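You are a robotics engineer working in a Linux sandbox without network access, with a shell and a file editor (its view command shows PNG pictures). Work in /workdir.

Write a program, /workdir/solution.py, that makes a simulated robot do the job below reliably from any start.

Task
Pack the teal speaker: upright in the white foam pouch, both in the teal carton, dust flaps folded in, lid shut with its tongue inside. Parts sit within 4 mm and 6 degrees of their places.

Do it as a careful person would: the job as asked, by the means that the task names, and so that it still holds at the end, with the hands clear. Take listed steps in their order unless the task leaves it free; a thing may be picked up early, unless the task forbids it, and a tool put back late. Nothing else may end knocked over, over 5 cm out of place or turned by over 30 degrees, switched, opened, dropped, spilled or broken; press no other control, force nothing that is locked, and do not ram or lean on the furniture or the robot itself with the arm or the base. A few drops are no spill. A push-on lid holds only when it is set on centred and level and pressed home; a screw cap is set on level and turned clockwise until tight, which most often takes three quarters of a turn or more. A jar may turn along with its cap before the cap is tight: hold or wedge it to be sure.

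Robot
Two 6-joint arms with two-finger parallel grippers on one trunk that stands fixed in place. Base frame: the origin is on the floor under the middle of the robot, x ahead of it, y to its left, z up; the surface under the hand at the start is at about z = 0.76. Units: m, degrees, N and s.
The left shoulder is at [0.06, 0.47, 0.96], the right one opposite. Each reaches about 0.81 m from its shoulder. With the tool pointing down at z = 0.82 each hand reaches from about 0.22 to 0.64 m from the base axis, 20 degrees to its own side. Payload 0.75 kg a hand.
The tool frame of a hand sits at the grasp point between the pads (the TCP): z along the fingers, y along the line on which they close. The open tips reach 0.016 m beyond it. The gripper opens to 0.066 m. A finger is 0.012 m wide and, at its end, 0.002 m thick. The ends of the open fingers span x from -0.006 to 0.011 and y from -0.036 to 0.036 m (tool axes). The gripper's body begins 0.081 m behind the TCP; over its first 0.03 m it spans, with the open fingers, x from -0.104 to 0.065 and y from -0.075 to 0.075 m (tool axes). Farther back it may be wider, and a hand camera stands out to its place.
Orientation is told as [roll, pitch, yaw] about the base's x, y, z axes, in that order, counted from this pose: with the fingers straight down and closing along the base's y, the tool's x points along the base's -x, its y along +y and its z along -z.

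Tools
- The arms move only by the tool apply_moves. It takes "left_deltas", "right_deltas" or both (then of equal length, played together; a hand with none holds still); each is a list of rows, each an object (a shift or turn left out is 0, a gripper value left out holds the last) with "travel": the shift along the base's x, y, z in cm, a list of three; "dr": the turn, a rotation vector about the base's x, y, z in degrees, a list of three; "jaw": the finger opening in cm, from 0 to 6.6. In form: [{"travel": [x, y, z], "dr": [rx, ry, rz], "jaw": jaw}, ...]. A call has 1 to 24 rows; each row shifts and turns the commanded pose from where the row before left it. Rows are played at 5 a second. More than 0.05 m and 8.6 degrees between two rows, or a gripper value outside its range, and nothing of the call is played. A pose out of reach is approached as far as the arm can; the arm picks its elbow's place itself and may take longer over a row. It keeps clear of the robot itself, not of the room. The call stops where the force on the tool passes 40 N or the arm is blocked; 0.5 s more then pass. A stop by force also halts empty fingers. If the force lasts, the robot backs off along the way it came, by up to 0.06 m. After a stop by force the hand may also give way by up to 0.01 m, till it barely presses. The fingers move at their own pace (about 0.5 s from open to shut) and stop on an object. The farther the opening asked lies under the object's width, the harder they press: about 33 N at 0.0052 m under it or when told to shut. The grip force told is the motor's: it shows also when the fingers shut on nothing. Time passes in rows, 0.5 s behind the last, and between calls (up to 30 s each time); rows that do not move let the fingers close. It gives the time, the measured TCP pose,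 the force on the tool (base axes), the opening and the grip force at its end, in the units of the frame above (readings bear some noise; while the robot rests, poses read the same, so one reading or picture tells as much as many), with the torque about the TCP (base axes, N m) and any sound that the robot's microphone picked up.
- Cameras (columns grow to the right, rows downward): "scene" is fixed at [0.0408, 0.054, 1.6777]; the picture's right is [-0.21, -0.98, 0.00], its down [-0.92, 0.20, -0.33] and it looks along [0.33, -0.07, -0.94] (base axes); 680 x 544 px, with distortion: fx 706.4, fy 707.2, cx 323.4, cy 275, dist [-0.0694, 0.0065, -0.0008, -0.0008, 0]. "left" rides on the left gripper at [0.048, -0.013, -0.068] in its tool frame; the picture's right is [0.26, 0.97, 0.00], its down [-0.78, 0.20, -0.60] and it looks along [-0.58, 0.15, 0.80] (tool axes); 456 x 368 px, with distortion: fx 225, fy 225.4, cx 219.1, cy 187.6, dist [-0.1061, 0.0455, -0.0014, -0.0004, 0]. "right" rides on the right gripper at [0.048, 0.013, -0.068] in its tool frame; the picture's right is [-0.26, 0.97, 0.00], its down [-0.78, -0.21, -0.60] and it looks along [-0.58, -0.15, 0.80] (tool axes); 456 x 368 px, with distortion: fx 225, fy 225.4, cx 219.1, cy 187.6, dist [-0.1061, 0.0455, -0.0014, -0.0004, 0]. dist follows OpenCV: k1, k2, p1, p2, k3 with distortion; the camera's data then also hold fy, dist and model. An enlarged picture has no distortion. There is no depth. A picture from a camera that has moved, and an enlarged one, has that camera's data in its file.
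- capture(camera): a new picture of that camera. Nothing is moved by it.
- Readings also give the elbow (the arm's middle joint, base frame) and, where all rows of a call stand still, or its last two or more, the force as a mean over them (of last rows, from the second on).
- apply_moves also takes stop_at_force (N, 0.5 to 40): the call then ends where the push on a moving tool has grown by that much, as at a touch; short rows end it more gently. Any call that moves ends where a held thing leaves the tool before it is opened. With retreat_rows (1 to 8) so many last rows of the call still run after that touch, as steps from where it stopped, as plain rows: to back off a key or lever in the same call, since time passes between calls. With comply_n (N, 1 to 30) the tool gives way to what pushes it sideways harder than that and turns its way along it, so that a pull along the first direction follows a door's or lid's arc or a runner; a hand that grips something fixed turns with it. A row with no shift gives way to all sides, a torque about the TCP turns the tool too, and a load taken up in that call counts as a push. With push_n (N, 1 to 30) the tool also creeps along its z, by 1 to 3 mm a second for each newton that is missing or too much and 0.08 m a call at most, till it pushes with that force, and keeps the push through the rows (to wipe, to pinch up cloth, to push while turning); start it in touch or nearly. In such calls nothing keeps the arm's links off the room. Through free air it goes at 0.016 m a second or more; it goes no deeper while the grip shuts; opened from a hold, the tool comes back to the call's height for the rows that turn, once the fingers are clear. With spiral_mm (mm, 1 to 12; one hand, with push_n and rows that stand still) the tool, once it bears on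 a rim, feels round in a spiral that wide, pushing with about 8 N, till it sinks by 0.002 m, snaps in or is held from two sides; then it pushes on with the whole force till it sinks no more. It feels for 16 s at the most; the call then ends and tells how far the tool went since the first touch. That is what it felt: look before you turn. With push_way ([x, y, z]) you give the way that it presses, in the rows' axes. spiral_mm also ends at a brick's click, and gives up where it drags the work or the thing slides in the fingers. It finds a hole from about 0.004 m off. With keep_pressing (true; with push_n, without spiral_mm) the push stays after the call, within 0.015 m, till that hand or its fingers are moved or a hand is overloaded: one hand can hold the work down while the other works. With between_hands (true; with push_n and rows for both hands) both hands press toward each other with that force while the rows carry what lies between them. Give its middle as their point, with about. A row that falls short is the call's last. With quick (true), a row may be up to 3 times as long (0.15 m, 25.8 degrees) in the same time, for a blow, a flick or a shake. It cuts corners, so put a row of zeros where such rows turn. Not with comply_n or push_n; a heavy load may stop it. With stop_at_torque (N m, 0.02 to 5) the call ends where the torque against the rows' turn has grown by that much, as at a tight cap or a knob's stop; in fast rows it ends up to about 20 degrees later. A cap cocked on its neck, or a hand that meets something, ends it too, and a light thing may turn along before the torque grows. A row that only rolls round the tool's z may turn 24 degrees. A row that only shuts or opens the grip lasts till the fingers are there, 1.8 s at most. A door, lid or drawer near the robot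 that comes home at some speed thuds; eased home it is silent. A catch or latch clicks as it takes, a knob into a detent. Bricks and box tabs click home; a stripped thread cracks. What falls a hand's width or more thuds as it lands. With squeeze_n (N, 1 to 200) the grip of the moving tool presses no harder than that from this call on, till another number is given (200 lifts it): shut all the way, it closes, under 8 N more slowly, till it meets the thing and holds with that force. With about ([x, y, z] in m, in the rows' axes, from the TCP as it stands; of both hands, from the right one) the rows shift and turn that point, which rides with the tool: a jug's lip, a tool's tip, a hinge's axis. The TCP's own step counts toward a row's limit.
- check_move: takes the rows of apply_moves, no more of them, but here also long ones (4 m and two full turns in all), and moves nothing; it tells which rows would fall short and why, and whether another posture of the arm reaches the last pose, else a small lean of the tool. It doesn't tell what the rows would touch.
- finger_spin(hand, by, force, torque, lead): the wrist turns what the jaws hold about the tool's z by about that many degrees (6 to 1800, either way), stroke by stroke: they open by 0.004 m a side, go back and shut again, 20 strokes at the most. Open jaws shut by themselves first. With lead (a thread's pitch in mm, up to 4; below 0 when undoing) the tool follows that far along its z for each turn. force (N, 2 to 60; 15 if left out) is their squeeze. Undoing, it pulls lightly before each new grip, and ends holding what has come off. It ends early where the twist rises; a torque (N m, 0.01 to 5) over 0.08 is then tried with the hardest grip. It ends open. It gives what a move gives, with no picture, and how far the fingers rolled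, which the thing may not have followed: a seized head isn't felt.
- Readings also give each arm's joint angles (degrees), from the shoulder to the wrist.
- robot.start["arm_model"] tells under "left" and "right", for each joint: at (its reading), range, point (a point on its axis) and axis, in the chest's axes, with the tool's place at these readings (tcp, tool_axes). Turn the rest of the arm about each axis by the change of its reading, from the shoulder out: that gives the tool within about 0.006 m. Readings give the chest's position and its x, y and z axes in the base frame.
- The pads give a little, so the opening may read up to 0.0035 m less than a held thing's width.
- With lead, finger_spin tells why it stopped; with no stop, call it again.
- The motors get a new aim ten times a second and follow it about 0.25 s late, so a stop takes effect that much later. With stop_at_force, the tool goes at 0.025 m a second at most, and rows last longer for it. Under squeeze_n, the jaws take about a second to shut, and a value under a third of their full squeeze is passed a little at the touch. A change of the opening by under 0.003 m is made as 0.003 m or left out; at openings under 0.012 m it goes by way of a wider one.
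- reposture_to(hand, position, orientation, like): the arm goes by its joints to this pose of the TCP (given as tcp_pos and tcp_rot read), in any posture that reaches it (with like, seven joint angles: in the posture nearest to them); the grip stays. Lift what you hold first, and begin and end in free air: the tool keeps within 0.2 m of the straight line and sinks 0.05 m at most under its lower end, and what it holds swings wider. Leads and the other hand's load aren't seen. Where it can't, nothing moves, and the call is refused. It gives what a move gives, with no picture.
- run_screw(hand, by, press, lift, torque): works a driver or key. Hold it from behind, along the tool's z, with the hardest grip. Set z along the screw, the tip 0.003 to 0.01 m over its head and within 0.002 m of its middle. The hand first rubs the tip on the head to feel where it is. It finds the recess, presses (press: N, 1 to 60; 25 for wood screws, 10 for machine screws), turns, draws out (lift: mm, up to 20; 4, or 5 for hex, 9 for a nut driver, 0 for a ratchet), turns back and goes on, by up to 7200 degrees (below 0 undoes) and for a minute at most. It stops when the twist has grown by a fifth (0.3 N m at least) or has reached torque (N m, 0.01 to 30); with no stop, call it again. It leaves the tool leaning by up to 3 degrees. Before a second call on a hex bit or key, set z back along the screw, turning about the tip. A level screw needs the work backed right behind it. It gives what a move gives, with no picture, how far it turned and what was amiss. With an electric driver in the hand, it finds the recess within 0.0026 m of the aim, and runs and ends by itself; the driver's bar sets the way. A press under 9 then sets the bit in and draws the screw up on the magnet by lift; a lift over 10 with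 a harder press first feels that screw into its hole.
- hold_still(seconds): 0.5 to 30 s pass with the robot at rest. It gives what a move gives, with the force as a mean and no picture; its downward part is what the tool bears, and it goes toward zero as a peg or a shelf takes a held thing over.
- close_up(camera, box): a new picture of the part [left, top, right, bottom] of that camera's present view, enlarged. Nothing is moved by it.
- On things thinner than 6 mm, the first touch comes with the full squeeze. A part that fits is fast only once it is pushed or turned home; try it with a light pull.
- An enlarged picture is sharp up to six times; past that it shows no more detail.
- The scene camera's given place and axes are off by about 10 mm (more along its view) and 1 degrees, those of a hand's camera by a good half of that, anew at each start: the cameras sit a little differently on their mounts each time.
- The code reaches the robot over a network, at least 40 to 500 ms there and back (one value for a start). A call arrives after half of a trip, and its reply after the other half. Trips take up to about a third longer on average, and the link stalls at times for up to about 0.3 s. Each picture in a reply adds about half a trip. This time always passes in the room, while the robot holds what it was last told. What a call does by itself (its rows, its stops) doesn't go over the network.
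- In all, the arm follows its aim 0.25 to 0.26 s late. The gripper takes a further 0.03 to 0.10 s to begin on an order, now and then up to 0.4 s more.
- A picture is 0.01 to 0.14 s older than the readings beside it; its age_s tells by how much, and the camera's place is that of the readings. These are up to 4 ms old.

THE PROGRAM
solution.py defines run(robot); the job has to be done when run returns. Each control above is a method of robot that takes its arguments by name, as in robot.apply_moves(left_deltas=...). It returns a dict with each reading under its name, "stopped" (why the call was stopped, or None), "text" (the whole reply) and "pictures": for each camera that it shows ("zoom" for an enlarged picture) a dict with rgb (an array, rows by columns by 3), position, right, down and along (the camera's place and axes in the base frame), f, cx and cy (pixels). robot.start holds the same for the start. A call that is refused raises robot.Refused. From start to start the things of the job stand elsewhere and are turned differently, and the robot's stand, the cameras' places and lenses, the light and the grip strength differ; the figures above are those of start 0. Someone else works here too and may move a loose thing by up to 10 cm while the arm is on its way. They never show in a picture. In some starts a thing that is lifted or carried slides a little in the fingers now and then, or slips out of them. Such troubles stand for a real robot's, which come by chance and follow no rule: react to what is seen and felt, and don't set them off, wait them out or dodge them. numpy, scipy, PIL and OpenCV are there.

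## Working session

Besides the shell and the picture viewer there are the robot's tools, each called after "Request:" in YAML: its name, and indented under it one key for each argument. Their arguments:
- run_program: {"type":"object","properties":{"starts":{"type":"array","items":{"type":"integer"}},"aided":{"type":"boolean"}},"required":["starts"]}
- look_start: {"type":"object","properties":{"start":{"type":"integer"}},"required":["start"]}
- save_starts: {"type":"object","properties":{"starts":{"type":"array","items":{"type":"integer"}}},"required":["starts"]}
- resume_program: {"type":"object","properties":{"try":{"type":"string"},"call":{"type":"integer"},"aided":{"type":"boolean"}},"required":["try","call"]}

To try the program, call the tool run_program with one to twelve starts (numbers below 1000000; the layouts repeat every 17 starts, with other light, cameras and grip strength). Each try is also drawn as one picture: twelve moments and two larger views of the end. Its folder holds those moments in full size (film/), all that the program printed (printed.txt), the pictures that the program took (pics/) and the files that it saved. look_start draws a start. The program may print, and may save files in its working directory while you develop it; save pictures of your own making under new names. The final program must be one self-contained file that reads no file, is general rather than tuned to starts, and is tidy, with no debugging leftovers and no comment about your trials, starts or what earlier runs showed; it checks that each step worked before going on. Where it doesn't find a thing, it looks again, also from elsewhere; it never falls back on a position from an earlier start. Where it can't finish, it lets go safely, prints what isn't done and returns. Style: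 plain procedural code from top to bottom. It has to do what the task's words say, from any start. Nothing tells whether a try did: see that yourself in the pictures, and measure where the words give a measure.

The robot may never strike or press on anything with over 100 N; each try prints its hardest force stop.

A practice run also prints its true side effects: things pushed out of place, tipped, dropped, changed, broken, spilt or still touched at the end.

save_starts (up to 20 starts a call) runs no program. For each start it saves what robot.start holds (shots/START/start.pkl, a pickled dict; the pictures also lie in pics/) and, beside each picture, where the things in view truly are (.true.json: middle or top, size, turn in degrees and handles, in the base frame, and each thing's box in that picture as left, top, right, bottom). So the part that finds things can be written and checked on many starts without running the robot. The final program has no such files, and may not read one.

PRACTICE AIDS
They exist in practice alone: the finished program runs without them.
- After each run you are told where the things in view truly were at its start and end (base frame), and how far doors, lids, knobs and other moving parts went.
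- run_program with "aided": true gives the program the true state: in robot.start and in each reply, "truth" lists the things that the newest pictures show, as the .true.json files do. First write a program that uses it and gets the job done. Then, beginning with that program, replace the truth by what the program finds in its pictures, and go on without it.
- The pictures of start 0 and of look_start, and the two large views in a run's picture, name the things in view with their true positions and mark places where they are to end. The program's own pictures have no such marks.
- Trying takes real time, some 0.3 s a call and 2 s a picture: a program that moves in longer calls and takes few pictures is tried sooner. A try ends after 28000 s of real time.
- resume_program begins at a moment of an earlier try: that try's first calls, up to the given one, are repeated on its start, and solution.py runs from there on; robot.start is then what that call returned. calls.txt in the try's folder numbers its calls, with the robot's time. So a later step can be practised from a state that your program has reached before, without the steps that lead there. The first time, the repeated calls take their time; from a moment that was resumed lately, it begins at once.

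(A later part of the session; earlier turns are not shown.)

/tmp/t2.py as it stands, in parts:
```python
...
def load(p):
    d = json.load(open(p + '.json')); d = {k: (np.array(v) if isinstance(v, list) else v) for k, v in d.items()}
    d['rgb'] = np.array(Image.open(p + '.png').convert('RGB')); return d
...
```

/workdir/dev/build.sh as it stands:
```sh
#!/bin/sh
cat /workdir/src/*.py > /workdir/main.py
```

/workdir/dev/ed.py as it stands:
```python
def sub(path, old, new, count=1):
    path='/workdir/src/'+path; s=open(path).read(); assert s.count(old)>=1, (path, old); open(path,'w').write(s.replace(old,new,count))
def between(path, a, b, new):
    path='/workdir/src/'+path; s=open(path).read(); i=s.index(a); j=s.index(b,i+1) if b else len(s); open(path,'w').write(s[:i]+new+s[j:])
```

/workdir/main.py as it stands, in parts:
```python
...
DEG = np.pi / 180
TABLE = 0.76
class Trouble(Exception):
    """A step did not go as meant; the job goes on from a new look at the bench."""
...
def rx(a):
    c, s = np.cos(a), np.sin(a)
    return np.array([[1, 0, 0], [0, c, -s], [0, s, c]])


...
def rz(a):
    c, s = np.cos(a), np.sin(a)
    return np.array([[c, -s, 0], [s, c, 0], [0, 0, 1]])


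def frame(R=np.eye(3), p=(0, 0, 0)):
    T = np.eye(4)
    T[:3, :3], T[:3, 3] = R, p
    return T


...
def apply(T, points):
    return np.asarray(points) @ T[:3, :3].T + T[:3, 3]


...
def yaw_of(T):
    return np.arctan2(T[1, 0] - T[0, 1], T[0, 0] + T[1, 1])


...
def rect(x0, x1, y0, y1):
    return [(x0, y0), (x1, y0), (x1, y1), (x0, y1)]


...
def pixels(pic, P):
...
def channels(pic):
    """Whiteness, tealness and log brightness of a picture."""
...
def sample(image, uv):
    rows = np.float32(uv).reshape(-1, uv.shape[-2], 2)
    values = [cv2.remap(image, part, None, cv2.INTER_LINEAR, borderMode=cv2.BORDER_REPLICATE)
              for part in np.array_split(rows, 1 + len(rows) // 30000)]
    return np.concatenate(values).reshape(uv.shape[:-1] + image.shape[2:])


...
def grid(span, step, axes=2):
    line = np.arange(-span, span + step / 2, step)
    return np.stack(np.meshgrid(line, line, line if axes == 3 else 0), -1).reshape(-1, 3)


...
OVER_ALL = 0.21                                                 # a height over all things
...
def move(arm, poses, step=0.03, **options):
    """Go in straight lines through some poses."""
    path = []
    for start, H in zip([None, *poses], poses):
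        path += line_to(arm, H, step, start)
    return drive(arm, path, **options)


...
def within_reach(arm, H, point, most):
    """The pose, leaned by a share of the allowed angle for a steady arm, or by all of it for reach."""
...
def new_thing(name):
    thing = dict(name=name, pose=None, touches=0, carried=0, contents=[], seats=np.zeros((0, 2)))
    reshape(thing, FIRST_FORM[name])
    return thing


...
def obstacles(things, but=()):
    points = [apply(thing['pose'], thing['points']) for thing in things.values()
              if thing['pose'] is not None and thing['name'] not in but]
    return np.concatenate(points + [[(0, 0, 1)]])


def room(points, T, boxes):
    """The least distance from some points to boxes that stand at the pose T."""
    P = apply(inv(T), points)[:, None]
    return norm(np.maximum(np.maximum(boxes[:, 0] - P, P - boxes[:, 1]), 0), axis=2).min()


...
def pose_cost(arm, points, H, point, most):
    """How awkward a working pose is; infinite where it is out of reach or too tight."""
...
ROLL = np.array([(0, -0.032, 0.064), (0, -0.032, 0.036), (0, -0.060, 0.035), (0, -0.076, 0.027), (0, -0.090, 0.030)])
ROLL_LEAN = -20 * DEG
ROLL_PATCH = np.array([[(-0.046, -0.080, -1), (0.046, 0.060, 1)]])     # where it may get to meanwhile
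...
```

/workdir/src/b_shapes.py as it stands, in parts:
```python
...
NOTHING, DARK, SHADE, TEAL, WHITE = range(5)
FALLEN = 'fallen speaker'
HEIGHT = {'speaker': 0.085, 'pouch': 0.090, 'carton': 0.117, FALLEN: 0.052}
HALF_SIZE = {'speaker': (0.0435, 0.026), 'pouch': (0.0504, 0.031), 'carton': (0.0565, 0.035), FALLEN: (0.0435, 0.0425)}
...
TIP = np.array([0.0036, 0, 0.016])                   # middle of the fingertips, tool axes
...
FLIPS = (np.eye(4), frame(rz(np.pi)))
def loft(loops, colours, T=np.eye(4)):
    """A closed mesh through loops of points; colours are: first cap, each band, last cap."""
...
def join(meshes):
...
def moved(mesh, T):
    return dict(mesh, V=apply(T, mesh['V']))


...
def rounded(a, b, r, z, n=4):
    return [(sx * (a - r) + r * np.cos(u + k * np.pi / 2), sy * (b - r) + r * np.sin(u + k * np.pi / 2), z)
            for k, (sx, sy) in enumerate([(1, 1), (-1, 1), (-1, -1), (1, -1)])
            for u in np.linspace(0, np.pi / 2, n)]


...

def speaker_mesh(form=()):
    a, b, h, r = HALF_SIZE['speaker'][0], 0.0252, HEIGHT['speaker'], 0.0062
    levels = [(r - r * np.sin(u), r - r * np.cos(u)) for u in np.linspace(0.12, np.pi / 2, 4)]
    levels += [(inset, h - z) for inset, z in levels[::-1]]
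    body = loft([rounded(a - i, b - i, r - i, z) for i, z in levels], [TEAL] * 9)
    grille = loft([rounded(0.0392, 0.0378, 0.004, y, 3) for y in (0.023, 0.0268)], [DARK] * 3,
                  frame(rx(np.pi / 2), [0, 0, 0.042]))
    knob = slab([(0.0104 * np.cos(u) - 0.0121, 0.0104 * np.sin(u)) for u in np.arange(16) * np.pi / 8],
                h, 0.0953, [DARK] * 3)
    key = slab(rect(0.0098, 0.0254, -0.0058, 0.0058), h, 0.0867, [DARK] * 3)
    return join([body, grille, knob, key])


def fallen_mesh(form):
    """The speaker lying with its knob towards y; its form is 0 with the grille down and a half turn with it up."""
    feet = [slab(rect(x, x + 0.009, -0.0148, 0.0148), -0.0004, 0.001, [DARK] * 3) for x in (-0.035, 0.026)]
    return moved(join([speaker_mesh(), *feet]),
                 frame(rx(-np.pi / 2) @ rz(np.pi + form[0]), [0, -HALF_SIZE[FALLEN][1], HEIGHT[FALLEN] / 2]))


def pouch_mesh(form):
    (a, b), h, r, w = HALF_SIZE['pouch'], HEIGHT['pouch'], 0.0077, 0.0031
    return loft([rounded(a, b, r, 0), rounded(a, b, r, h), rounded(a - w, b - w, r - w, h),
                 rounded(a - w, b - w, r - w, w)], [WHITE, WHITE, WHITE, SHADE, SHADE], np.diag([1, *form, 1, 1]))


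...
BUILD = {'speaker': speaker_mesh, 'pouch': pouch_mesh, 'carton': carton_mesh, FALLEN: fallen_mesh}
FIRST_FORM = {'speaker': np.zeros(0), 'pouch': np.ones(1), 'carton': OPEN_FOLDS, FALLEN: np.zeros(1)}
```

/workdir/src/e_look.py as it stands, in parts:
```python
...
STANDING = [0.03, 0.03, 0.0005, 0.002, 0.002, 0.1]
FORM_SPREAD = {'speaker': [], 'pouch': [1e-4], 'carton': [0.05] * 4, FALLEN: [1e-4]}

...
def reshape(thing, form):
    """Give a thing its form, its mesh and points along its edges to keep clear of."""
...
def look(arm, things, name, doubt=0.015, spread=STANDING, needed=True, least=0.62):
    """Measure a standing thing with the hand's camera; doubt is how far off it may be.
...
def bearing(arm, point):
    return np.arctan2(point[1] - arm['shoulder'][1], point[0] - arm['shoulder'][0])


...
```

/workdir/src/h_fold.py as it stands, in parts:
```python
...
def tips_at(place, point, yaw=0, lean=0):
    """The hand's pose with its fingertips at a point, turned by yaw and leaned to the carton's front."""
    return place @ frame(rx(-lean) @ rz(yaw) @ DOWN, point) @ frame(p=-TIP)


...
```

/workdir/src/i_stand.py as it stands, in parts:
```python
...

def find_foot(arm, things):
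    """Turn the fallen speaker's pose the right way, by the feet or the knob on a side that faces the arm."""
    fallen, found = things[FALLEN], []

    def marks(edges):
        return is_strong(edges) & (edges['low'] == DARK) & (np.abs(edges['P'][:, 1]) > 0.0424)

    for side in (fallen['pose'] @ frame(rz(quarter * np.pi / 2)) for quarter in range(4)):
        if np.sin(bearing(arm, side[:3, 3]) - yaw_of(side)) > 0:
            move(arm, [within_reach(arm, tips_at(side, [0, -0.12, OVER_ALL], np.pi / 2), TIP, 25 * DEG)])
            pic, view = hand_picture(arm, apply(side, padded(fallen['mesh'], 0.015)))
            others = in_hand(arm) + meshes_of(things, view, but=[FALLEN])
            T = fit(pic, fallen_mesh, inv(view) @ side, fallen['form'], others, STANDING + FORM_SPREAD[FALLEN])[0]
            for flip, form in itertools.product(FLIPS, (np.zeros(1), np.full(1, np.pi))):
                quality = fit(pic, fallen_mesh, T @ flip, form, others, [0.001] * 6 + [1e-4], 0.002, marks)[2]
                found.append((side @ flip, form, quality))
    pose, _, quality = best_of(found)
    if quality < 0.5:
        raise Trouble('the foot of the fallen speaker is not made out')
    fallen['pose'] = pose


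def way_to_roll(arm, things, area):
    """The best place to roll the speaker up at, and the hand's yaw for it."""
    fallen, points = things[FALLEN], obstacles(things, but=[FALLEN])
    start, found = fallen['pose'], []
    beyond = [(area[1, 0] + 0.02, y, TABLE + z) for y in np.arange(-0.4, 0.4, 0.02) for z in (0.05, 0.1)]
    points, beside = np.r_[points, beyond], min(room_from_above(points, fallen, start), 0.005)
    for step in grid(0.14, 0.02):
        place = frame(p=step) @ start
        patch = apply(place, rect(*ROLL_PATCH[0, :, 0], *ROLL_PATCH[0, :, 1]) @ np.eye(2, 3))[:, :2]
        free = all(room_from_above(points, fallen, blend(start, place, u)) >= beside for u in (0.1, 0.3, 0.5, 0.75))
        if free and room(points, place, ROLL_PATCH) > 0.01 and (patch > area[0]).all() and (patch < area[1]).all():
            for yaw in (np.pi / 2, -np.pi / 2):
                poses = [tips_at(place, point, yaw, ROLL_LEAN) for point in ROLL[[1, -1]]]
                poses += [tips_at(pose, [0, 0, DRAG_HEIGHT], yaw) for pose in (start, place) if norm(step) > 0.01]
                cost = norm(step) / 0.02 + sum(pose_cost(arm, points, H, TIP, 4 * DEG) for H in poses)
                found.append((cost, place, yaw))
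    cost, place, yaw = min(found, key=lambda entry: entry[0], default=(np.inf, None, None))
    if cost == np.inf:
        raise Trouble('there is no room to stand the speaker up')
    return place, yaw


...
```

View /tmp/m.png

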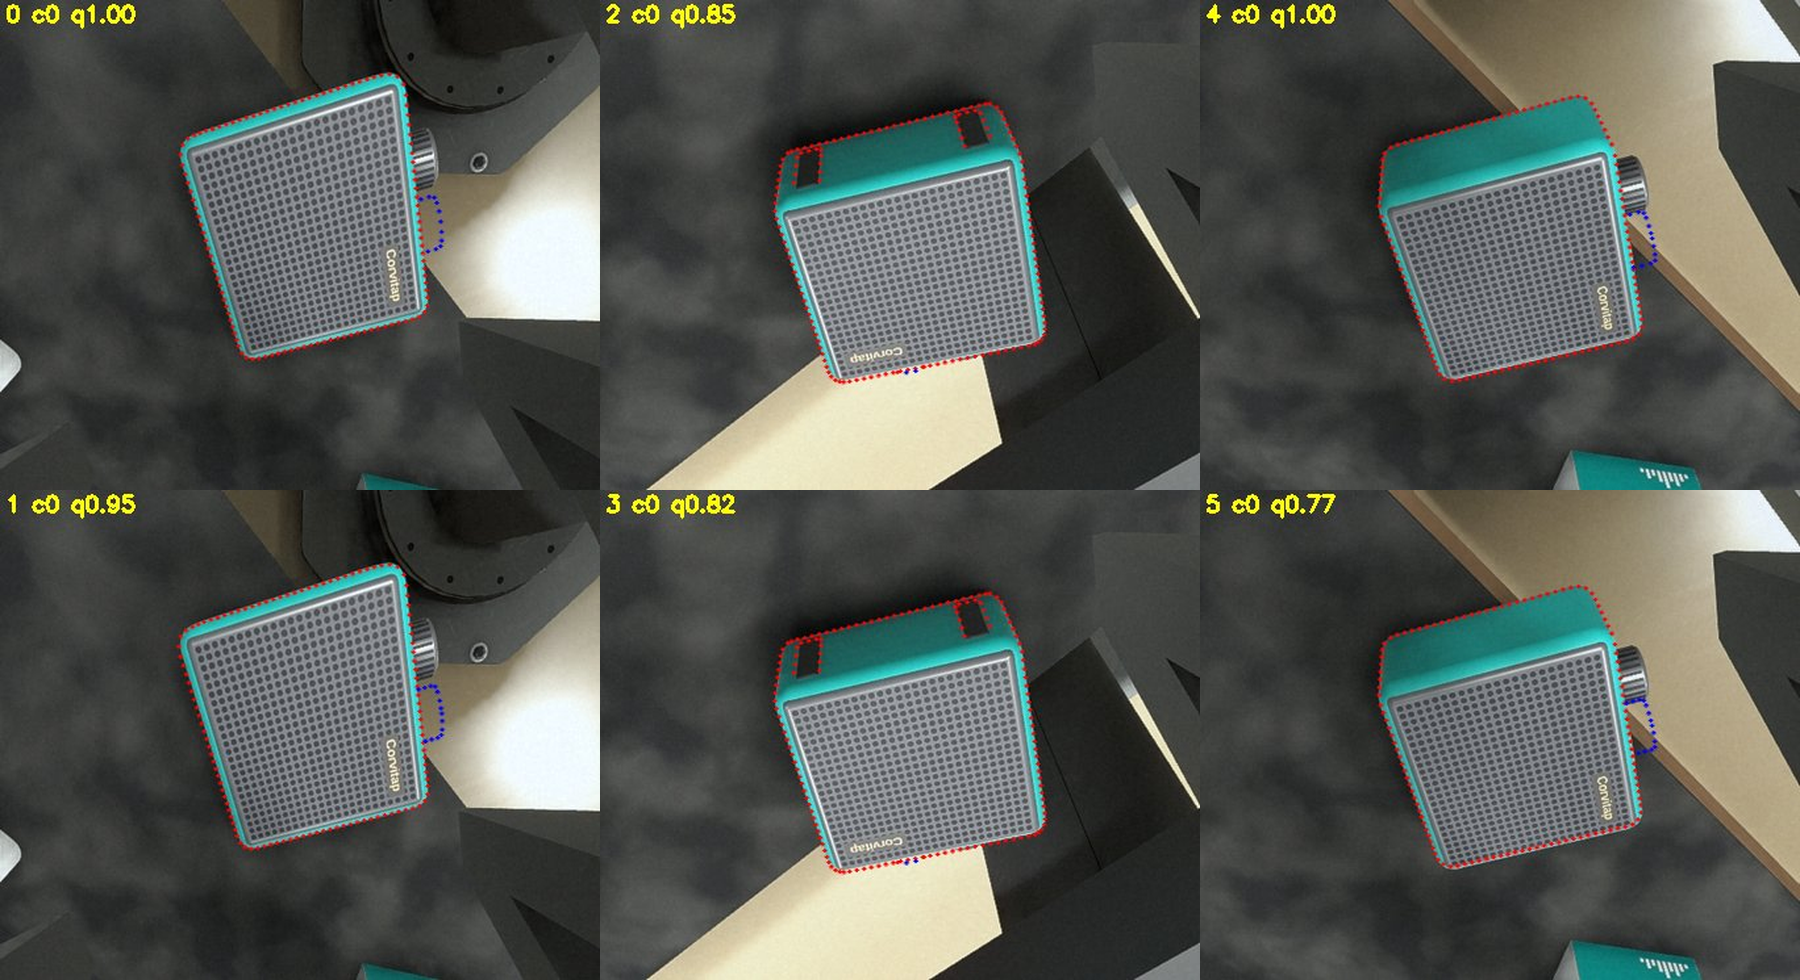

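```bash
cd /workdir; cat src/f_plan.py src/g_carry.py
```

```text
# ---------------------------------------------------------------- planning

GRIP_DEPTH = {'speaker': 0.017, 'pouch': 0.020, 'carton': 0.017}
GRIP_LINE = {'speaker': -0.0008, 'pouch': 0, 'carton': 0.0343}     # the carton is held by its front wall
OFF_MIDDLE = {'pouch': 0.0023, 'carton': 0.0028}                   # a part that sits farther off is centred
SLIDE = {'pouch': [0.0003], 'carton': [0.00035, 0.0007]}           # how far each slides for a degree of slant
HAND_BOXES = np.array([[(-0.006, -0.041, 0.004), (0.011, 0.041, 0.016)],        # fingers
                       [(-0.013, -0.050, -0.014), (0.014, 0.050, 0.004)],
                       [(-0.023, -0.062, -0.039), (0.019, 0.062, -0.014)],
                       [(-0.030, -0.075, -0.081), (0.026, 0.075, -0.039)],
                       [(0.020, -0.035, -0.100), (0.085, 0.035, -0.052)],       # camera
                       [(-0.104, -0.075, -0.200), (0.085, 0.075, -0.081)]])     # body


def obstacles(things, but=()):
    points = [apply(thing['pose'], thing['points']) for thing in things.values()
              if thing['pose'] is not None and thing['name'] not in but]
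    return np.concatenate(points + [[(0, 0, 1)]])


def room(points, T, boxes):
    """The least distance from some points to boxes that stand at the pose T."""
    P = apply(inv(T), points)[:, None]
    return norm(np.maximum(np.maximum(boxes[:, 0] - P, P - boxes[:, 1]), 0), axis=2).min()


def boxes_of(thing):
    """One box round a thing's body and one round what stands out from its top."""
    V, top = thing['mesh']['V'], HEIGHT[thing['name']]
    body = np.array([*HALF_SIZE[thing['name']], top])
    upper = V[V[:, 2] > top - 0.002]
    return np.array([[body * [-1, -1, 0], body], [upper.min(0), upper.max(0)]])


def room_from_above(points, thing, place):
    """The room round a thing at some place, whatever the heights."""
    return room(points, place, boxes_of(thing) * [1, 1, 0] + [[0, 0, -1], [0, 0, 1]])


def is_overhung(things, name):
    """Whether the carton's lid or a flap is in the way over a thing."""
    points = obstacles(things, but=[name])
    return room_from_above(points[points[:, 2] > TABLE + 0.11], things[name], things[name]['pose']) < 0.006


def room_for(arm, points, H):
    """The room round a hand at the pose H and round what it holds, which may slide down in the fingers."""
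    if not arm['held']:
        return room(points, H, HAND_BOXES)
    load = boxes_of(arm['held']) - [[0, 0, 0.015], [0, 0, 0]]
    return min(room(points, H, HAND_BOXES), room(points, H @ arm['hold'], load))


def pose_cost(arm, points, H, point, most):
    """How awkward a working pose is; infinite where it is out of reach or too tight."""
    near = norm(H[:2, 3] - arm['shoulder'][:2]) < 0.7
    pose = leaned(arm, H, point, most, LOWEST[2] + 3 * DEG) if near else None
    gap = -1 if pose is None else room(np.r_[points, points - [0, 0, 0.03]], pose, HAND_BOXES)
    if gap < 0.004 or not reaches(arm, pose, 3 * DEG):
        return np.inf
    q = joints_for(arm, pose)
    return (tilt_of(pose @ inv(H)) / DEG + max(0, 0.02 - gap) / 0.004
            + (max(0, EASY_ELBOW - q[2]) / (7 * DEG)) ** 2 + (q[5] / (120 * DEG)) ** 2)


def grips(arms, things, name):
    """The ways to hold a thing across its width, as (cost, arm, the thing's pose in the hand)."""
    thing = things[name]
    if thing['pose'] is None:
        return [(0, arm, arm['hold']) for arm in arms if arm['held'] is thing]
    if is_overhung(things, name):
        return []
    points, found = obstacles(things, but=[name]), []
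    middle = [0, GRIP_LINE[name], HEIGHT[name] - GRIP_DEPTH[name]]
    pitches = np.array([0, -10, 10] if name == 'carton' else [0, -10, 10, -20, 20]) * DEG
    for arm, flip, pitch in itertools.product(arms, FLIPS, pitches):
        grip = frame(flip[:3, :3] @ ry(pitch) @ DOWN, middle) @ frame(p=-TIP)
        cost = pose_cost(arm, points, thing['pose'] @ grip, TIP, 5 * DEG) + abs(pitch) / (9 * DEG)
        found += [(cost, arm, inv(grip))] if cost < np.inf else []
    return found


def best_way(options, points, places, heights):
    """The cheapest of some grips to bring a thing down at one of some places, as (cost, arm, hold, place)."""
    best = (np.inf, None, None, None)
    for (cost, arm, hold), place in itertools.product(options, places):
        for height, most, weight in zip(heights, (6 * DEG, 1.5 * DEG), (0.4, 1)):
            if cost < best[0]:
                cost += weight * pose_cost(arm, points, place @ shift(z=height) @ inv(hold), hold[:3, 3], most)
        if cost < best[0]:
            best = (cost, arm, hold, place)
    return best


def way_into(arms, things, name, container):
    rim = HEIGHT[container]
    places = [] if is_overhung(things, container) else [things[container]['pose'] @ flip for flip in FLIPS]
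    return best_way(grips(arms, things, name), obstacles(things, but=[name, container]), places,
                    (rim + 0.006, rim + GRIP_DEPTH[name] - HEIGHT[name]))


def transfers(things):
    return [pair for pair in (('speaker', 'pouch'), ('pouch', 'carton')) if pair[0] in things]


def with_pose(things, name, pose):
    return {**things, name: dict(things[name], pose=pose)}


def at_berth(carton):
    """Whether the carton stands where both arms can work on its lid."""
    off = to_six(inv(carton['berth']) @ carton['pose'])
    return norm(off[:2]) < 0.03 and abs(off[5]) < 9 * DEG


def way_to_berth(arms, things):
    carton, points = things['carton'], obstacles(things, but=['carton'])
    free = room_from_above(points, carton, carton['berth']) > 0.012
    return best_way(grips(arms, things, 'carton'), points, [carton['berth']] * int(free), (0.005, 0))


def hitch(arms, things):
    """How awkward the steps that remain are; a next step that no arm can make counts heavily."""
    cost, most = (min(way_into(arms, things, 'speaker', 'pouch')[0], 60), 8) if 'speaker' in things else (0, 20)
    if not at_berth(things['carton']):
        cost += min(way_to_berth(arms, things)[0] / 4, most)
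        things = with_pose(things, 'carton', things['carton']['berth'])
    return cost + (min(way_into(arms, things, 'pouch', 'carton')[0], most) if 'pouch' in things else 0)


def free_places(arms, things, area, name):
    """Free places for a thing on the bench, those that both arms reach well first."""
    points, found = obstacles(things, but=[name]), []
    if name == 'pouch':
        points = np.r_[points, apply(things['carton']['berth'], things['carton']['points'])]
    for yaw in np.arange(0, 360 if name == 'carton' else 180, 30) * DEG:
        half = np.abs(rz(yaw)[:2, :2]) @ HALF_SIZE[name]
        for x, y in itertools.product(*map(np.arange, area[0] + half, area[1] - half, (0.02, 0.02))):
            place = frame(rz(yaw), [x, y, TABLE])
            gap = room_from_above(points, things[name], place)
            far = max(norm((place[:3, 3] - arm['shoulder'])[:2]) for arm in arms)
            if gap > 0.02:
                found.append((max(far, 0.52) + max(0, 0.055 - gap), place))
    return [place for _, place in sorted(found, key=lambda entry: entry[0])]


def way_aside(arms, things, area, name):
    """The best place to set a thing down for what follows, as (cost, arm, hold, place)."""
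    options, points = grips(arms, things, name), obstacles(things, but=[name])
    places = free_places(arms, things, area, name) if options else []
    if name == 'carton' and way_to_berth(arms, things)[1]:
        places.insert(0, things[name]['berth'])
    best, tried = (np.inf, None, None, None), 0
    for place in places:
        cost, arm, hold, place = best_way(options, points, [place @ flip for flip in FLIPS[:1 + (name != 'carton')]],
                                          (0.02, 0))
        if cost < np.inf:
            cost = cost / 2 + hitch(arms, with_pose(things, name, place))
            best, tried = min(best, (cost, arm, hold, place), key=lambda entry: entry[0]), tried + 1
        if tried > (20 if best[0] < 8 else 100):
            break
    return best


def centring_move(arms, things):
    """A move, as below, for a container in which a part has come to rest near an end, or else None.

    The container is let fall a few millimetres with one end low; the part then slides towards that end.
    """
    thing = things.get('pouch', things['carton'])
    name = thing['name']
    slants = [-off / slide for off, slide in zip(thing['seats'][:, 0], SLIDE[name]) if abs(off) > OFF_MIDDLE[name]]
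    if not slants or thing['carried'] > 6:
        return None
    slant = np.clip(slants[0], -12, 12) * DEG
    place = thing.get('berth', thing['pose']) @ frame(ry(slant), [0, 0, 0.0075 + HALF_SIZE[name][0] * abs(slant)])
    way = best_way(grips(arms, things, name), obstacles(things, but=[name]), [place], (0.02, 0))
    return (name, *way[1:]) if way[0] < 15 else None


def next_move(arms, things, area):
    """What to carry next, as (name, arm, hold, goal); the goal is a container's name or a place.

    The carton goes to its berth while it is still empty, so that nothing shifts in it afterwards.
    """
    name, goal = transfers(things)[0] if transfers(things) else (None, 'carton')
    if goal == 'carton' and not at_berth(things['carton']):
        name, cost, (arm, hold, goal) = 'carton', hitch(arms, things), way_to_berth(arms, things)[1:]
    else:
        cost, arm, hold, _ = way_into(arms, things, name, goal)
    if arm and cost < 7:
        return name, arm, hold, goal
    moves = [(hitch(arms, things), name, arm, hold, goal)] if arm else []
    for other in ('pouch', 'speaker', 'carton'):
        if other in things and all(move[0] > (7 if other == 'pouch' else 12) for move in moves):
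            cost, arm, hold, place = way_aside(arms, things, area, other)
            moves += [(cost + 3 + 3 * things[other]['carried'], other, arm, hold, place)] if arm else []
    if not moves:
        raise Trouble('no arm can move the %s on' % name)
    return min(moves, key=lambda entry: entry[0])[1:]


# ---------------------------------------------------------------- picking and placing

CARRY_HEIGHTS = (0.11, 0.135, 0.16, 0.19, 0.215, 0.24)
SEAT = 0.004                                                         # the height of a container's floor
OPENING = {'speaker': WIDE, 'pouch': WIDE, 'carton': 0.026}
CLEARANCE = {'speaker': 0.006, 'pouch': 0.002, 'carton': 0.008}      # beside each open finger
LIFT = {'speaker': 0.02, 'pouch': 0.02, 'carton': 0.006}             # over the free bench
RELEASE = {'speaker': 0.057, 'pouch': WIDE, 'carton': 0.020}
OVER_RIM = {'pouch': 0.004, 'carton': 0.0075}                        # fingers that open lower would wedge


def travel(arm, things, H, heights, **options):
    """Go to the pose H at the lowest of some heights that clears the things."""
    points = obstacles(things)
    for height in heights:
        via = [lifted(arm, hand(arm), height), lifted(arm, H, height)]
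        if all(room_for(arm, points, hand(arm, q)) > 0.01 for q in line_to(arm, via[1], 0.015, via[0])):
            break
    move(arm, [*via, H], step=0.025 if arm['held'] else 0.035, **options)


def lower(arm, above, H, point, aside=np.inf):
    """Go down from one pose to another; come back and return False if the hand stays high or strays aside."""
    now, sag = hand(arm), arm['sag']
    goal = frame((now @ inv(above))[:3, :3], apply(H, point)) @ frame(p=-apply(H, point)) @ H
    for _ in range(2):
        move(arm, [goal], step=0.012)
        miss = apply(hand(arm), point) - apply(H, point)
        if abs(miss @ H[:3, 1]) > aside:
            break
        if miss[2] < 0.006:
            return True
    arm['sag'] = sag
    move(arm, [now])
    return False


def pick(arm, things, name, hold):
    """Take a thing so that it has the pose 'hold' in the hand."""
    thing, entry = things[name], GRIP_DEPTH[name] + 0.006

    def over(rise, lean):
        return within_reach(arm, shift(z=rise) @ thing['pose'] @ inv(hold), TIP, lean * DEG)

    for _ in range(4):
        view_from_above(arm, things, name, yaw_of(thing['pose'] @ inv(hold) @ frame(DOWN)), doubt=0.03)
        if room(obstacles(things, but=[name]), over(0, 8), HAND_BOXES) < 0.001:
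            raise Trouble('there is no room for the hand round the %s' % name)
        seen = thing['pose']
        move(arm, [over(entry + 0.015, 16)], jaw=OPENING[name])
        look(arm, things, name, doubt=0.008, needed=name != 'carton')
        if norm((thing['pose'] - seen)[:2, 3]) > 0.008:
            continue
        above, astride = over(entry, 10), over(entry - 0.009, 10)
        move(arm, [above], step=0.015)
        settle(arm, above, TIP, within=0.35 * CLEARANCE[name])
        if lower(arm, above, astride, TIP, CLEARANCE[name]) and lower(arm, astride, over(0, 8), TIP):
            break
    else:
        raise Trouble('the fingers do not get round the %s' % name)
    settle(arm, over(0, 8), TIP, within=0.003 if name == 'carton' else 0.0013, below=0.004)
    set_jaw(arm, 0, squeeze_n=25 if name == 'speaker' or thing['contents'] else 3 if name == 'pouch' else 12)
    arm.update(held=thing, hold=inv(hand(arm)) @ thing['pose'], origin=thing['pose'])
    thing.update(pose=None, touches=thing['touches'] + 1)
    if name == 'pouch' and thing['contents']:
        reshape(thing, [0.92])
    move(arm, [lifted(arm, hand(arm), LIFT[name])], step=0.012)
    check_load(arm)


def let_go(arm):
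    """Open the fingers a little and rise; returns the load's last pose."""
    name, pose = arm['held']['name'], hand(arm) @ arm['hold']
    set_jaw(arm, RELEASE[name])
    forget_load(arm)
    move(arm, [lifted(arm, hand(arm), apply(hand(arm), TIP)[2] - TABLE + 0.04)], step=0.015)
    return pose


def load_at(arm, pose, lean):
    return within_reach(arm, pose @ inv(arm['hold']), arm['hold'][:3, 3], lean * DEG)


def set_down(arm, things, place):
    """Stand the load on the bench."""
    thing, lift = arm['held'], LIFT[arm['held']['name']]
    travel(arm, things, load_at(arm, shift(z=lift) @ place, 10), (lift, *CARRY_HEIGHTS))
    measure_hold(arm, things, hand_picture(arm, np.zeros((0, 3)))[0])
    move(arm, [load_at(arm, shift(z=-0.0015) @ place, 3)], step=0.008, touching=True)
    pose = let_go(arm)
    thing.update(pose=frame(rz(yaw_of(pose)), [*pose[:2, 3], TABLE]), carried=thing['carried'] + 1)
    if not thing['contents']:
        view_from_above(arm, things, thing['name'])
    elif not shows_speaker(arm, things, thing['name']):
        raise Trouble('the speaker is not seen in the %s' % thing['name'])


def side_view(arm, things, container, H):
    """The pose beside H from which the camera best fixes a container's place past the load, and how firmly."""
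    thing, points, found = things[container], obstacles(things), [(-np.inf, 0, H)]
    for aside, back, height in itertools.product((-0.115, -0.085, 0.085, 0.115), (-0.035, -0.005, 0.025),
                                                 (0.11, 0.15, 0.19)):
        V = lifted(arm, frame(p=H[:3, :2] @ [back, aside] * [1, 1, 0]) @ H, height)
        if reaches(arm, V) and room_for(arm, points, V) > 0.012:
            T = inv(V @ arm['mount']) @ thing['pose']
            edges = outline(thing['mesh'], T, in_hand(arm), step=0.005)
            seen = is_strong(edges) & in_view(arm['lens'], pixels(arm['lens'], apply(T, edges['P'])), 12)
            rows = np.c_[edges['N'][:, :2], np.cross(edges['P'], edges['N'])[:, 2] / 0.03][seen]
            firmness = np.sqrt(abs(np.linalg.eigvalsh(rows.T @ rows)[0]))
            found.append((firmness - tilt_of(V @ inv(H)) / (15 * DEG) - 8 * height, firmness, V))
    return max(found, key=lambda entry: entry[0])[1:]


def put_into(arm, things, container):
    """Lower the load into a container till the fingertips are at the rim, and let it go."""
    thing, target, rim = arm['held'], things[container], HEIGHT[container]
    place = way_into([arm], things, thing['name'], container)[3]
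    if place is None:
        raise Trouble('the %s arm does not reach the %s' % (arm['side'], container))
    flip = inv(target['pose']) @ place

    def at(height, lean):
        return load_at(arm, target['pose'] @ flip @ shift(z=height), lean)

    def deepest():
        tips = apply(inv(arm['hold']), TIP + [(-0.005, 0, 0), (0.005, 0, 0)])
        return at(rim + OVER_RIM[container] - tips[:, 2].min(), 3)

    firmness, beside = side_view(arm, things, container, at(rim + 0.018, 15))
    if firmness > 2:
        travel(arm, things, beside, CARRY_HEIGHTS)
        look(arm, things, container, doubt=0.006)
    travel(arm, things, at(rim + 0.018, 15), CARRY_HEIGHTS)
    for _ in range(3):
        if not measure_hold(arm, things, hand_picture(arm, np.zeros((0, 3)))[0]):
            raise Trouble('the %s has moved in the fingers' % thing['name'])
        foot, above = arm['hold'][:3, 3], at(rim + 0.008, 8)
        move(arm, [above])
        settle(arm, above, foot, within=0.0012)
        if lower(arm, above, at(rim - 0.012, 6), foot):
            break
    else:
        raise Trouble('the %s does not enter the %s' % (thing['name'], container))
    target['touches'] += 1
    if not lower(arm, at(rim - 0.012, 6), shift(z=0.004) @ deepest(), foot):
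        raise Trouble('the %s sticks in the %s' % (thing['name'], container))
    look(arm, things, container, doubt=0.004, needed=False)
    settle(arm, deepest(), arm['hold'][:3, 3], within=0.001)
    let_go(arm)
    if not is_seated(arm, things, thing['name'], container):
        raise Trouble('the %s is not seen in the %s' % (thing['name'], container))


def shows_speaker(arm, things, container):
    """Look for the knob and key of a speaker that stands on a container's floor.

    Notes how far each part in the container sits from the middle of the one round it.
    """
    pic, T = view_from_above(arm, things, container)
    plain, nested = FIRST_FORM['pouch'], container == 'carton'
    wrap = [moved(pouch_mesh(plain), shift(z=SEAT))] * nested
    others = in_hand(arm) + [moved(things[container]['mesh'], T)]

    def controls(edges):
        return is_strong(edges) & (np.abs(edges['P'][:, :2]) < [0.03, 0.015]).all(1)

    def rim(edges):
        return edges['P'][:, 2] > HEIGHT['pouch'] - 0.0005

    U, _, quality = best_of(fit(pic, speaker_mesh, T @ shift(z=SEAT * (1 + nested)) @ flip, np.zeros(0),
                                others + [moved(mesh, T) for mesh in wrap], STANDING, 0.007, controls)
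                            for flip in FLIPS)
    places = [(inv(T) @ U)[:2, 3]]
    if quality < 0.55 or norm(places[0]) > 0.012:
        return False
    if nested:
        others.append(moved(speaker_mesh(), U))
        P = best_of(fit(pic, pouch_mesh, T @ shift(x, places[0][1] / 2, SEAT), plain, others,
                        STANDING + FORM_SPREAD['pouch'], 0.003, rim) for x in (0, -0.003, 0.003))[0]
        places.insert(0, (inv(T) @ P)[:2, 3])
    things[container].update(contents=[moved(speaker_mesh(), inv(T) @ U), *wrap],
                             seats=np.diff(places, axis=0, prepend=0))
    return True


def is_seated(arm, things, name, container):
    """See whether a thing sits in its container; if so, it is a part of that from now on."""
    things[name]['pose'] = None
    if shows_speaker(arm, things, container):
        del things[name]
    return name not in things
```

```bash
cd /workdir; cat > /tmp/e.py <<'E'
import sys; sys.path.insert(0, 'dev')
from ed import *
sub('b_shapes.py', '''def speaker_mesh(form=()):
    a, b, h, r = HALF_SIZE['speaker'][0], 0.0252, HEIGHT['speaker'], 0.0062
    levels = [(r - r * np.sin(u), r - r * np.cos(u)) for u in np.linspace(0.12, np.pi / 2, 4)]
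    levels += [(inset, h - z) for inset, z in levels[::-1]]
    body = loft([rounded(a - i, b - i, r - i, z) for i, z in levels], [TEAL] * 9)
    grille''', '''def speaker_body():
    a, b, h, r = HALF_SIZE['speaker'][0], 0.0252, HEIGHT['speaker'], 0.0062
    levels = [(r - r * np.sin(u), r - r * np.cos(u)) for u in np.linspace(0.12, np.pi / 2, 4)]
    levels += [(inset, h - z) for inset, z in levels[::-1]]
    return loft([rounded(a - i, b - i, r - i, z) for i, z in levels], [TEAL] * 9)


def speaker_mesh(form=()):
    h = HEIGHT['speaker']
    grille''')
sub('b_shapes.py', "return join([body, grille, knob, key])", "return join([speaker_body(), grille, knob, key])")
between('b_shapes.py', 'def fallen_mesh(form):', 'def pouch_mesh(form):', '''def fallen_mesh(form):
    """The speaker lying on its face or back with its top towards y; the form scales its two sides."""
    lying = frame(rx(-np.pi / 2), [0, -HALF_SIZE[FALLEN][1], HEIGHT[FALLEN] / 2])
    return moved(speaker_body(), np.diag([*form, 1, 1]) @ lying)


''')
sub('b_shapes.py', "FALLEN: np.zeros(1)}", "FALLEN: np.ones(2)}")
sub('e_look.py', "FALLEN: [1e-4]}", "FALLEN: [0.02] * 2}")
between('i_stand.py', 'def find_foot(arm, things):', 'def way_to_roll', '''def find_foot(arm, things):
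    """Turn the fallen speaker's pose the right way, by a look at the two sides that face the arm.

    The foot is dark near both ends, where its pads are; the top is dark at the knob and the key between them.
    """
    fallen, found = things[FALLEN], []
    patch = grid(0.002, 0.001)[:, [0, 2, 1]] + [0, -HALF_SIZE[FALLEN][1], HEIGHT[FALLEN] / 2]
    patches = np.array([patch + [x, 0, 0] for x in (-0.016, 0.016, -0.0305, 0.0305)])
    for quarter in (frame(rz(k * np.pi / 2)) for k in range(4)):
        side = fallen['pose'] @ quarter
        if np.sin(bearing(arm, side[:3, 3]) - yaw_of(side)) > 0:
            move(arm, [within_reach(arm, tips_at(side, [0, -0.12, OVER_ALL], np.pi / 2), TIP, 25 * DEG)])
            pic, T = look(arm, things, FALLEN)
            inner, outer = sample(channels(pic)[..., 1], pixels(pic, apply(T @ quarter, patches))).mean(1).reshape(2, 2)
            signs = (inner - outer) / (inner + outer + 0.05)
            found += [(signs.min(), quarter), (-signs.max(), quarter @ FLIPS[1])]
    clearness, quarter = max(found, key=lambda entry: entry[0])
    if clearness < 0.2:
        raise Trouble('the foot of the fallen speaker is not made out')
    fallen['pose'] = fallen['pose'] @ quarter
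    reshape(fallen, FIRST_FORM[FALLEN])


''')
E
python /tmp/e.py; sh dev/build.sh; grep -n "def between" -A8 dev/ed.py; sed -n 1,45p src/i_stand.py; grep -n "def tips_at" -A8 src/h_fold.py
```

```text
3:def between(path, a, b, new):
4-    path='/workdir/src/'+path; s=open(path).read(); i=s.index(a); j=s.index(b,i+1) if b else len(s); open(path,'w').write(s[:i]+new+s[j:])
# ---------------------------------------------------------------- standing a fallen speaker up
# Lying, it is too wide for the fingers, so they press on it near its foot and roll it up over that edge.
# Places in this part are in its frame.

ROLL = np.array([(0, -0.032, 0.064), (0, -0.032, 0.036), (0, -0.060, 0.035), (0, -0.076, 0.027), (0, -0.090, 0.030)])
ROLL_LEAN = -20 * DEG
ROLL_PATCH = np.array([[(-0.046, -0.080, -1), (0.046, 0.060, 1)]])     # where it may get to meanwhile
DRAG_HEIGHT = 0.043


def find_foot(arm, things):
    """Turn the fallen speaker's pose the right way, by a look at the two sides that face the arm.

    The foot is dark near both ends, where its pads are; the top is dark at the knob and the key between them.
    """
    fallen, found = things[FALLEN], []
    patch = grid(0.002, 0.001)[:, [0, 2, 1]] + [0, -HALF_SIZE[FALLEN][1], HEIGHT[FALLEN] / 2]
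    patches = np.array([patch + [x, 0, 0] for x in (-0.016, 0.016, -0.0305, 0.0305)])
    for quarter in (frame(rz(k * np.pi / 2)) for k in range(4)):
        side = fallen['pose'] @ quarter
        if np.sin(bearing(arm, side[:3, 3]) - yaw_of(side)) > 0:
            move(arm, [within_reach(arm, tips_at(side, [0, -0.12, OVER_ALL], np.pi / 2), TIP, 25 * DEG)])
            pic, T = look(arm, things, FALLEN)
            inner, outer = sample(channels(pic)[..., 1], pixels(pic, apply(T @ quarter, patches))).mean(1).reshape(2, 2)
            signs = (inner - outer) / (inner + outer + 0.05)
            found += [(signs.min(), quarter), (-signs.max(), quarter @ FLIPS[1])]
    clearness, quarter = max(found, key=lambda entry: entry[0])
    if clearness < 0.2:
        raise Trouble('the foot of the fallen speaker is not made out')
    fallen['pose'] = fallen['pose'] @ quarter
    reshape(fallen, FIRST_FORM[FALLEN])


def way_to_roll(arm, things, area):
    """The best place to roll the speaker up at, and the hand's yaw for it."""
    fallen, points = things[FALLEN], obstacles(things, but=[FALLEN])
    start, found = fallen['pose'], []
    beyond = [(area[1, 0] + 0.02, y, TABLE + z) for y in np.arange(-0.4, 0.4, 0.02) for z in (0.05, 0.1)]
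    points, beside = np.r_[points, beyond], min(room_from_above(points, fallen, start), 0.005)
    for step in grid(0.14, 0.02):
        place = frame(p=step) @ start
        patch = apply(place, rect(*ROLL_PATCH[0, :, 0], *ROLL_PATCH[0, :, 1]) @ np.eye(2, 3))[:, :2]
        free = all(room_from_above(points, fallen, blend(start, place, u)) >= beside for u in (0.1, 0.3, 0.5, 0.75))
        if free and room(points, place, ROLL_PATCH) > 0.01 and (patch > area[0]).all() and (patch < area[1]).all():
            for yaw in (np.pi / 2, -np.pi / 2):
16:def tips_at(place, point, yaw=0, lean=0):
17-    """The hand's pose with its fingertips at a point, turned by yaw and leaned to the carton's front."""
18-    return place @ frame(rx(-lean) @ rz(yaw) @ DOWN, point) @ frame(p=-TIP)
19-
20-
21-def on_lid(radius, angle, over=0):
22-    return np.array([0, *LID_HINGE]) + rx(angle) @ [0, radius, over]
23-
24-
```

Request:
resume_program:
  try: "066_start73"
  call: 32
  aided: true

```text
start 73: the program ran to its end; ended at 328 s after 80 calls; force stops 0; side effects: none; picture: runs/073_start73/film.png
truly, at the start (base frame, m): teal carton middle [0.398, 0.143, 0.819], turned 32.0 degrees; white foam pouch middle [0.481, -0.149, 0.805], turned -92.0 degrees; teal speaker middle [0.348, -0.042, 0.808], turned 95.0 degrees; right teal dust flap middle [0.342, 0.106, 0.889], turned to 132.0 degrees (shut 0.0, open 90.0); tongue of the teal carton middle [0.44, 0.076, 0.926], turned to 100.0 degrees (shut 90.0, open 0.0); teal carton lid middle [0.429, 0.092, 0.899], turned to 140.1 degrees (shut 0.0, open 90.0); left teal dust flap middle [0.456, 0.177, 0.889], turned to 132.0 degrees (shut 0.0, open 90.0); volume knob middle [0.604, 0.083, 0.85], turned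 to 60.0 degrees (shut 0.0, open 120.0); power key middle [0.607, 0.056, 0.846], slid to -0.0 (shut 0.0, open 0.002); portable speaker middle [0.605, 0.058, 0.802], turned -86.0 degrees; left dust flap middle [0.673, 0.156, 0.894], turned to 90.0 degrees (shut 0.0, open 90.0); carrying strap middle [0.608, 0.014, 0.809], turned to -0.0 degrees (shut 0.0, open 180.0); check scale tare button middle [0.324, -0.435, 0.779], slid to -0.0 (shut 0.0, open 0.002); volume knob middle [0.613, -0.037, 0.85], turned to 60.0 degrees (shut 0.0, open 120.0); right dust flap middle [0.671, 0.268, 0.894], turned to 90.0 degrees (shut 0.0, open 90.0); tuck flap middle [0.703, 0.212, 0.952], turned to 12.0 degrees (shut 90.0, open 0.0)
truly, at the end (base frame, m): teal carton middle [0.398, 0.143, 0.819], turned 32.0 degrees; white foam pouch middle [0.481, -0.149, 0.805], turned -92.0 degrees; teal speaker middle [0.292, -0.042, 0.786], turned 61.0 degrees; right teal dust flap middle [0.342, 0.106, 0.889], turned to 132.0 degrees (shut 0.0, open 90.0); tongue of the teal carton middle [0.44, 0.076, 0.926], turned to 100.0 degrees (shut 90.0, open 0.0); teal carton lid middle [0.429, 0.092, 0.899], turned to 140.1 degrees (shut 0.0, open 90.0); check scale middle [0.41, -0.38, 0.769], turned -90.0 degrees; left teal dust flap middle [0.456, 0.177, 0.889], turned to 132.0 degrees (shut 0.0, open 90.0); volume knob middle [0.615, -0.157, 0.85], turned to 60.0 degrees (shut 0.0, open 120.0); power key middle [0.617, -0.184, 0.846], slid to -0.0 (shut 0.0, open 0.002); power key middle [0.612, -0.064, 0.846], slid to -0.0 (shut 0.0, open 0.002); carrying strap middle [0.605, -0.106, 0.809], turned to -0.0 degrees (shut 0.0, open 180.0); volume knob middle [0.613, -0.037, 0.85], turned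 to 60.0 degrees (shut 0.0, open 120.0); portable speaker middle [0.615, -0.182, 0.802], turned -87.0 degrees; portable speaker middle [0.61, -0.062, 0.802], turned -96.0 degrees; carrying strap middle [0.617, -0.226, 0.809], turned to -0.0 degrees (shut 0.0, open 180.0)
truly, parts that move: right teal dust flap turns from 0 (shut) to 90 (open) degrees: 132 at the start, 132 to 132 on the way, 132 at the end; tongue of the teal carton turns from 90 (shut) to 0 (open) degrees: 100 at the start, 100 to 100 on the way, 100 at the end; teal carton lid turns from 0 (shut) to 90 (open) degrees: 140.1 at the start, 140.1 to 140.1 on the way, 140.1 at the end; left teal dust flap turns from 0 (shut) to 90 (open) degrees: 132 at the start, 132 to 132 on the way, 132 at the end; volume knob turns from 0 (shut) to 120 (open) degrees: 60 at the start, 60 to 60 on the way, 60 at the end; power key slides from 0 (shut) to 2 (open) mm: -0 at the start, -0 to -0 on the way, -0 at the end; left dust flap turns from 0 (shut) to 90 (open) degrees: 90 at the start, 90 to 90 on the way, 90 at the end; carrying strap turns from 0 (shut) to 180 (open) degrees: -0 at the start, -0 to -0 on the way, -0 at the end
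The speaker has fallen over.
trouble there is no room to stand the speaker up pou [481, -149, 805] -92.0 t0 spe [292, -42, 786] 61.0 t90
The speaker has fallen over.
trouble there is no room to stand the speaker up pou [481, -149, 805] -92.0 t0 spe [292, -42, 786] 61.0 t90
The speaker has fallen over.
trouble there is no room to stand the speaker up pou [481, -149, 805] -92.0 t0 spe [292, -42, 786] 61.0 t90
```

```bash
cd /workdir; grep -E "FOOT|ROLL|STROKE|FAIL|look r fallen" runs/073_start73/dbg.txt | head -12; grep area runs/066_start73/dbg.txt; ls runs/073_start73/pics | head -3
```

```text
[56] look r fallen speaker fit 41 q1.00 change [ 1.7 -0.9 -0.1  0.2] tilt [-0. -0.]
[58] look r fallen speaker fit 42 q0.98 change [-0.6 -0.1  0.  -0.1] tilt [0. 0.]
[60] look r fallen speaker fit 43 q0.99 change [0.7 0.8 0.  0. ] tilt [-0.  0.]
[60] FOOT [294. -44.  61.] [0.98 0.99] fit 43 spe [292, -42, 786] 61.0 t90
[60] FAIL way_to_roll there is no room to stand the speaker up fit 43 0.99
[60] FAIL take_stock there is no room to stand the speaker up fit 43 0.99
[82] look r fallen speaker fit 86 q1.00 change [ 1.9 -0.9 -0.1  0.2] tilt [-0. -0.]
[84] look r fallen speaker fit 87 q0.98 change [-0.9 -0.2  0.  -0.1] tilt [0. 0.]
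[86] look r fallen speaker fit 88 q1.00 change [ 0.6  0.8  0.  -0. ] tilt [-0.  0.]
[86] FOOT [294. -45.  61.] [0.98 1.  ] fit 88 spe [292, -42, 786] 61.0 t90
[86] FAIL way_to_roll there is no room to stand the speaker up fit 88 1.0
[86] FAIL take_stock there is no room to stand the speaker up fit 88 1.0
[19] area [ 272. -220.  511.  223.] error [-10.14  -3.38]
052_scene.json
052_scene.png
055_zoom.json
```

View /workdir/runs/072_start73/pics/073_scene.png

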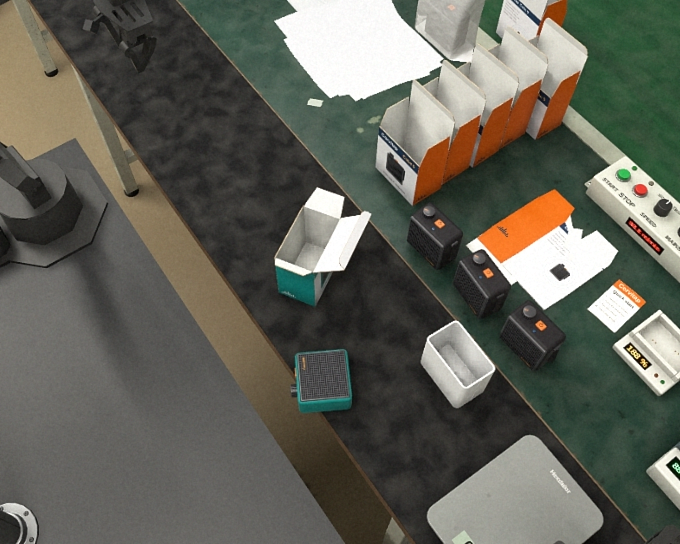

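```bash
cd /workdir; cat > /tmp/t3.py <<'E'
import sys, json, time; sys.path.insert(0, '/workdir')
import main as m
from main import *
import pickle
np.set_printoptions(precision=2, suppress=True, linewidth=200)
arms, things, bench, truth = pickle.load(open('/workdir/runs/066_start73/ck_31.pkl', 'rb')); arm = arms[1]
print([a['shoulder'] for a in arms], [a['ready'] for a in arms])
area = bench['area']; things['speaker']['pose'] = None
fallen = things[FALLEN] = new_thing(FALLEN)
points = obstacles(things)
beyond = [(area[1, 0] + 0.02, y, TABLE + z) for y in np.arange(-0.4, 0.4, 0.02) for z in (0.05, 0.1)]
points = np.r_[points, beyond]
for yaw0 in range(1, 360, 30):
    n = np.zeros(5, int); best = (np.inf,)
    for x, y in itertools.product(np.arange(0.3, 0.5, 0.02), np.arange(-0.2, 0.2, 0.02)):
        place = frame(rz(yaw0 * DEG), [x, y, TABLE])
        patch = apply(place, rect(*ROLL_PATCH[0, :, 0], *ROLL_PATCH[0, :, 1]) @ np.eye(2, 3))[:, :2]
        if room(points, place, ROLL_PATCH) > 0.01 and (patch > area[0]).all() and (patch < area[1]).all():
            n[0] += 1
            for k, a in enumerate(arms):
              for yaw in (np.pi / 2, -np.pi / 2):
                poses = [tips_at(place, point, yaw, ROLL_LEAN) for point in ROLL[[1, -1]]]
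                n[1 + k] += sum(pose_cost(a, points[-1:] * 0, H, TIP, 4 * DEG) for H in poses) < np.inf
                c = sum(pose_cost(a, points, H, TIP, 4 * DEG) for H in poses)
                n[3 + k] += c < np.inf
                best = min(best, (c, k, round(x, 2), round(y, 2), yaw))
    print(yaw0, n, np.array(best))
E
python /tmp/t3.py
```

```text
[array([0.06, 0.47, 0.96]), array([ 0.06, -0.47,  0.96])] [False, True]
1 [21  0 42  0 32] [ 0.5   1.    0.32 -0.02  1.57]
31 [1 0 2 0 0] [inf]
61 [5 0 8 0 0] [inf]
91 [16  0  8  0  0] [inf]
121 [7 0 0 0 0] [inf]
151 [ 9 10  0  0  0] [inf]
181 [22 42 12  0  0] [inf]
211 [7 7 9 2 4] [ 0.78  0.    0.36 -0.14  1.57]
241 [ 5 10 10  4  4] [ 0.31  0.    0.38 -0.08  1.57]
271 [16 24 32 15 23] [ 0.91  0.    0.36 -0.06  1.57]
301 [ 7  0 14  0 10] [ 0.26  1.    0.38 -0.06  1.57]
331 [11  0 18  0 14] [ 0.03  1.    0.36 -0.04  1.57]
```

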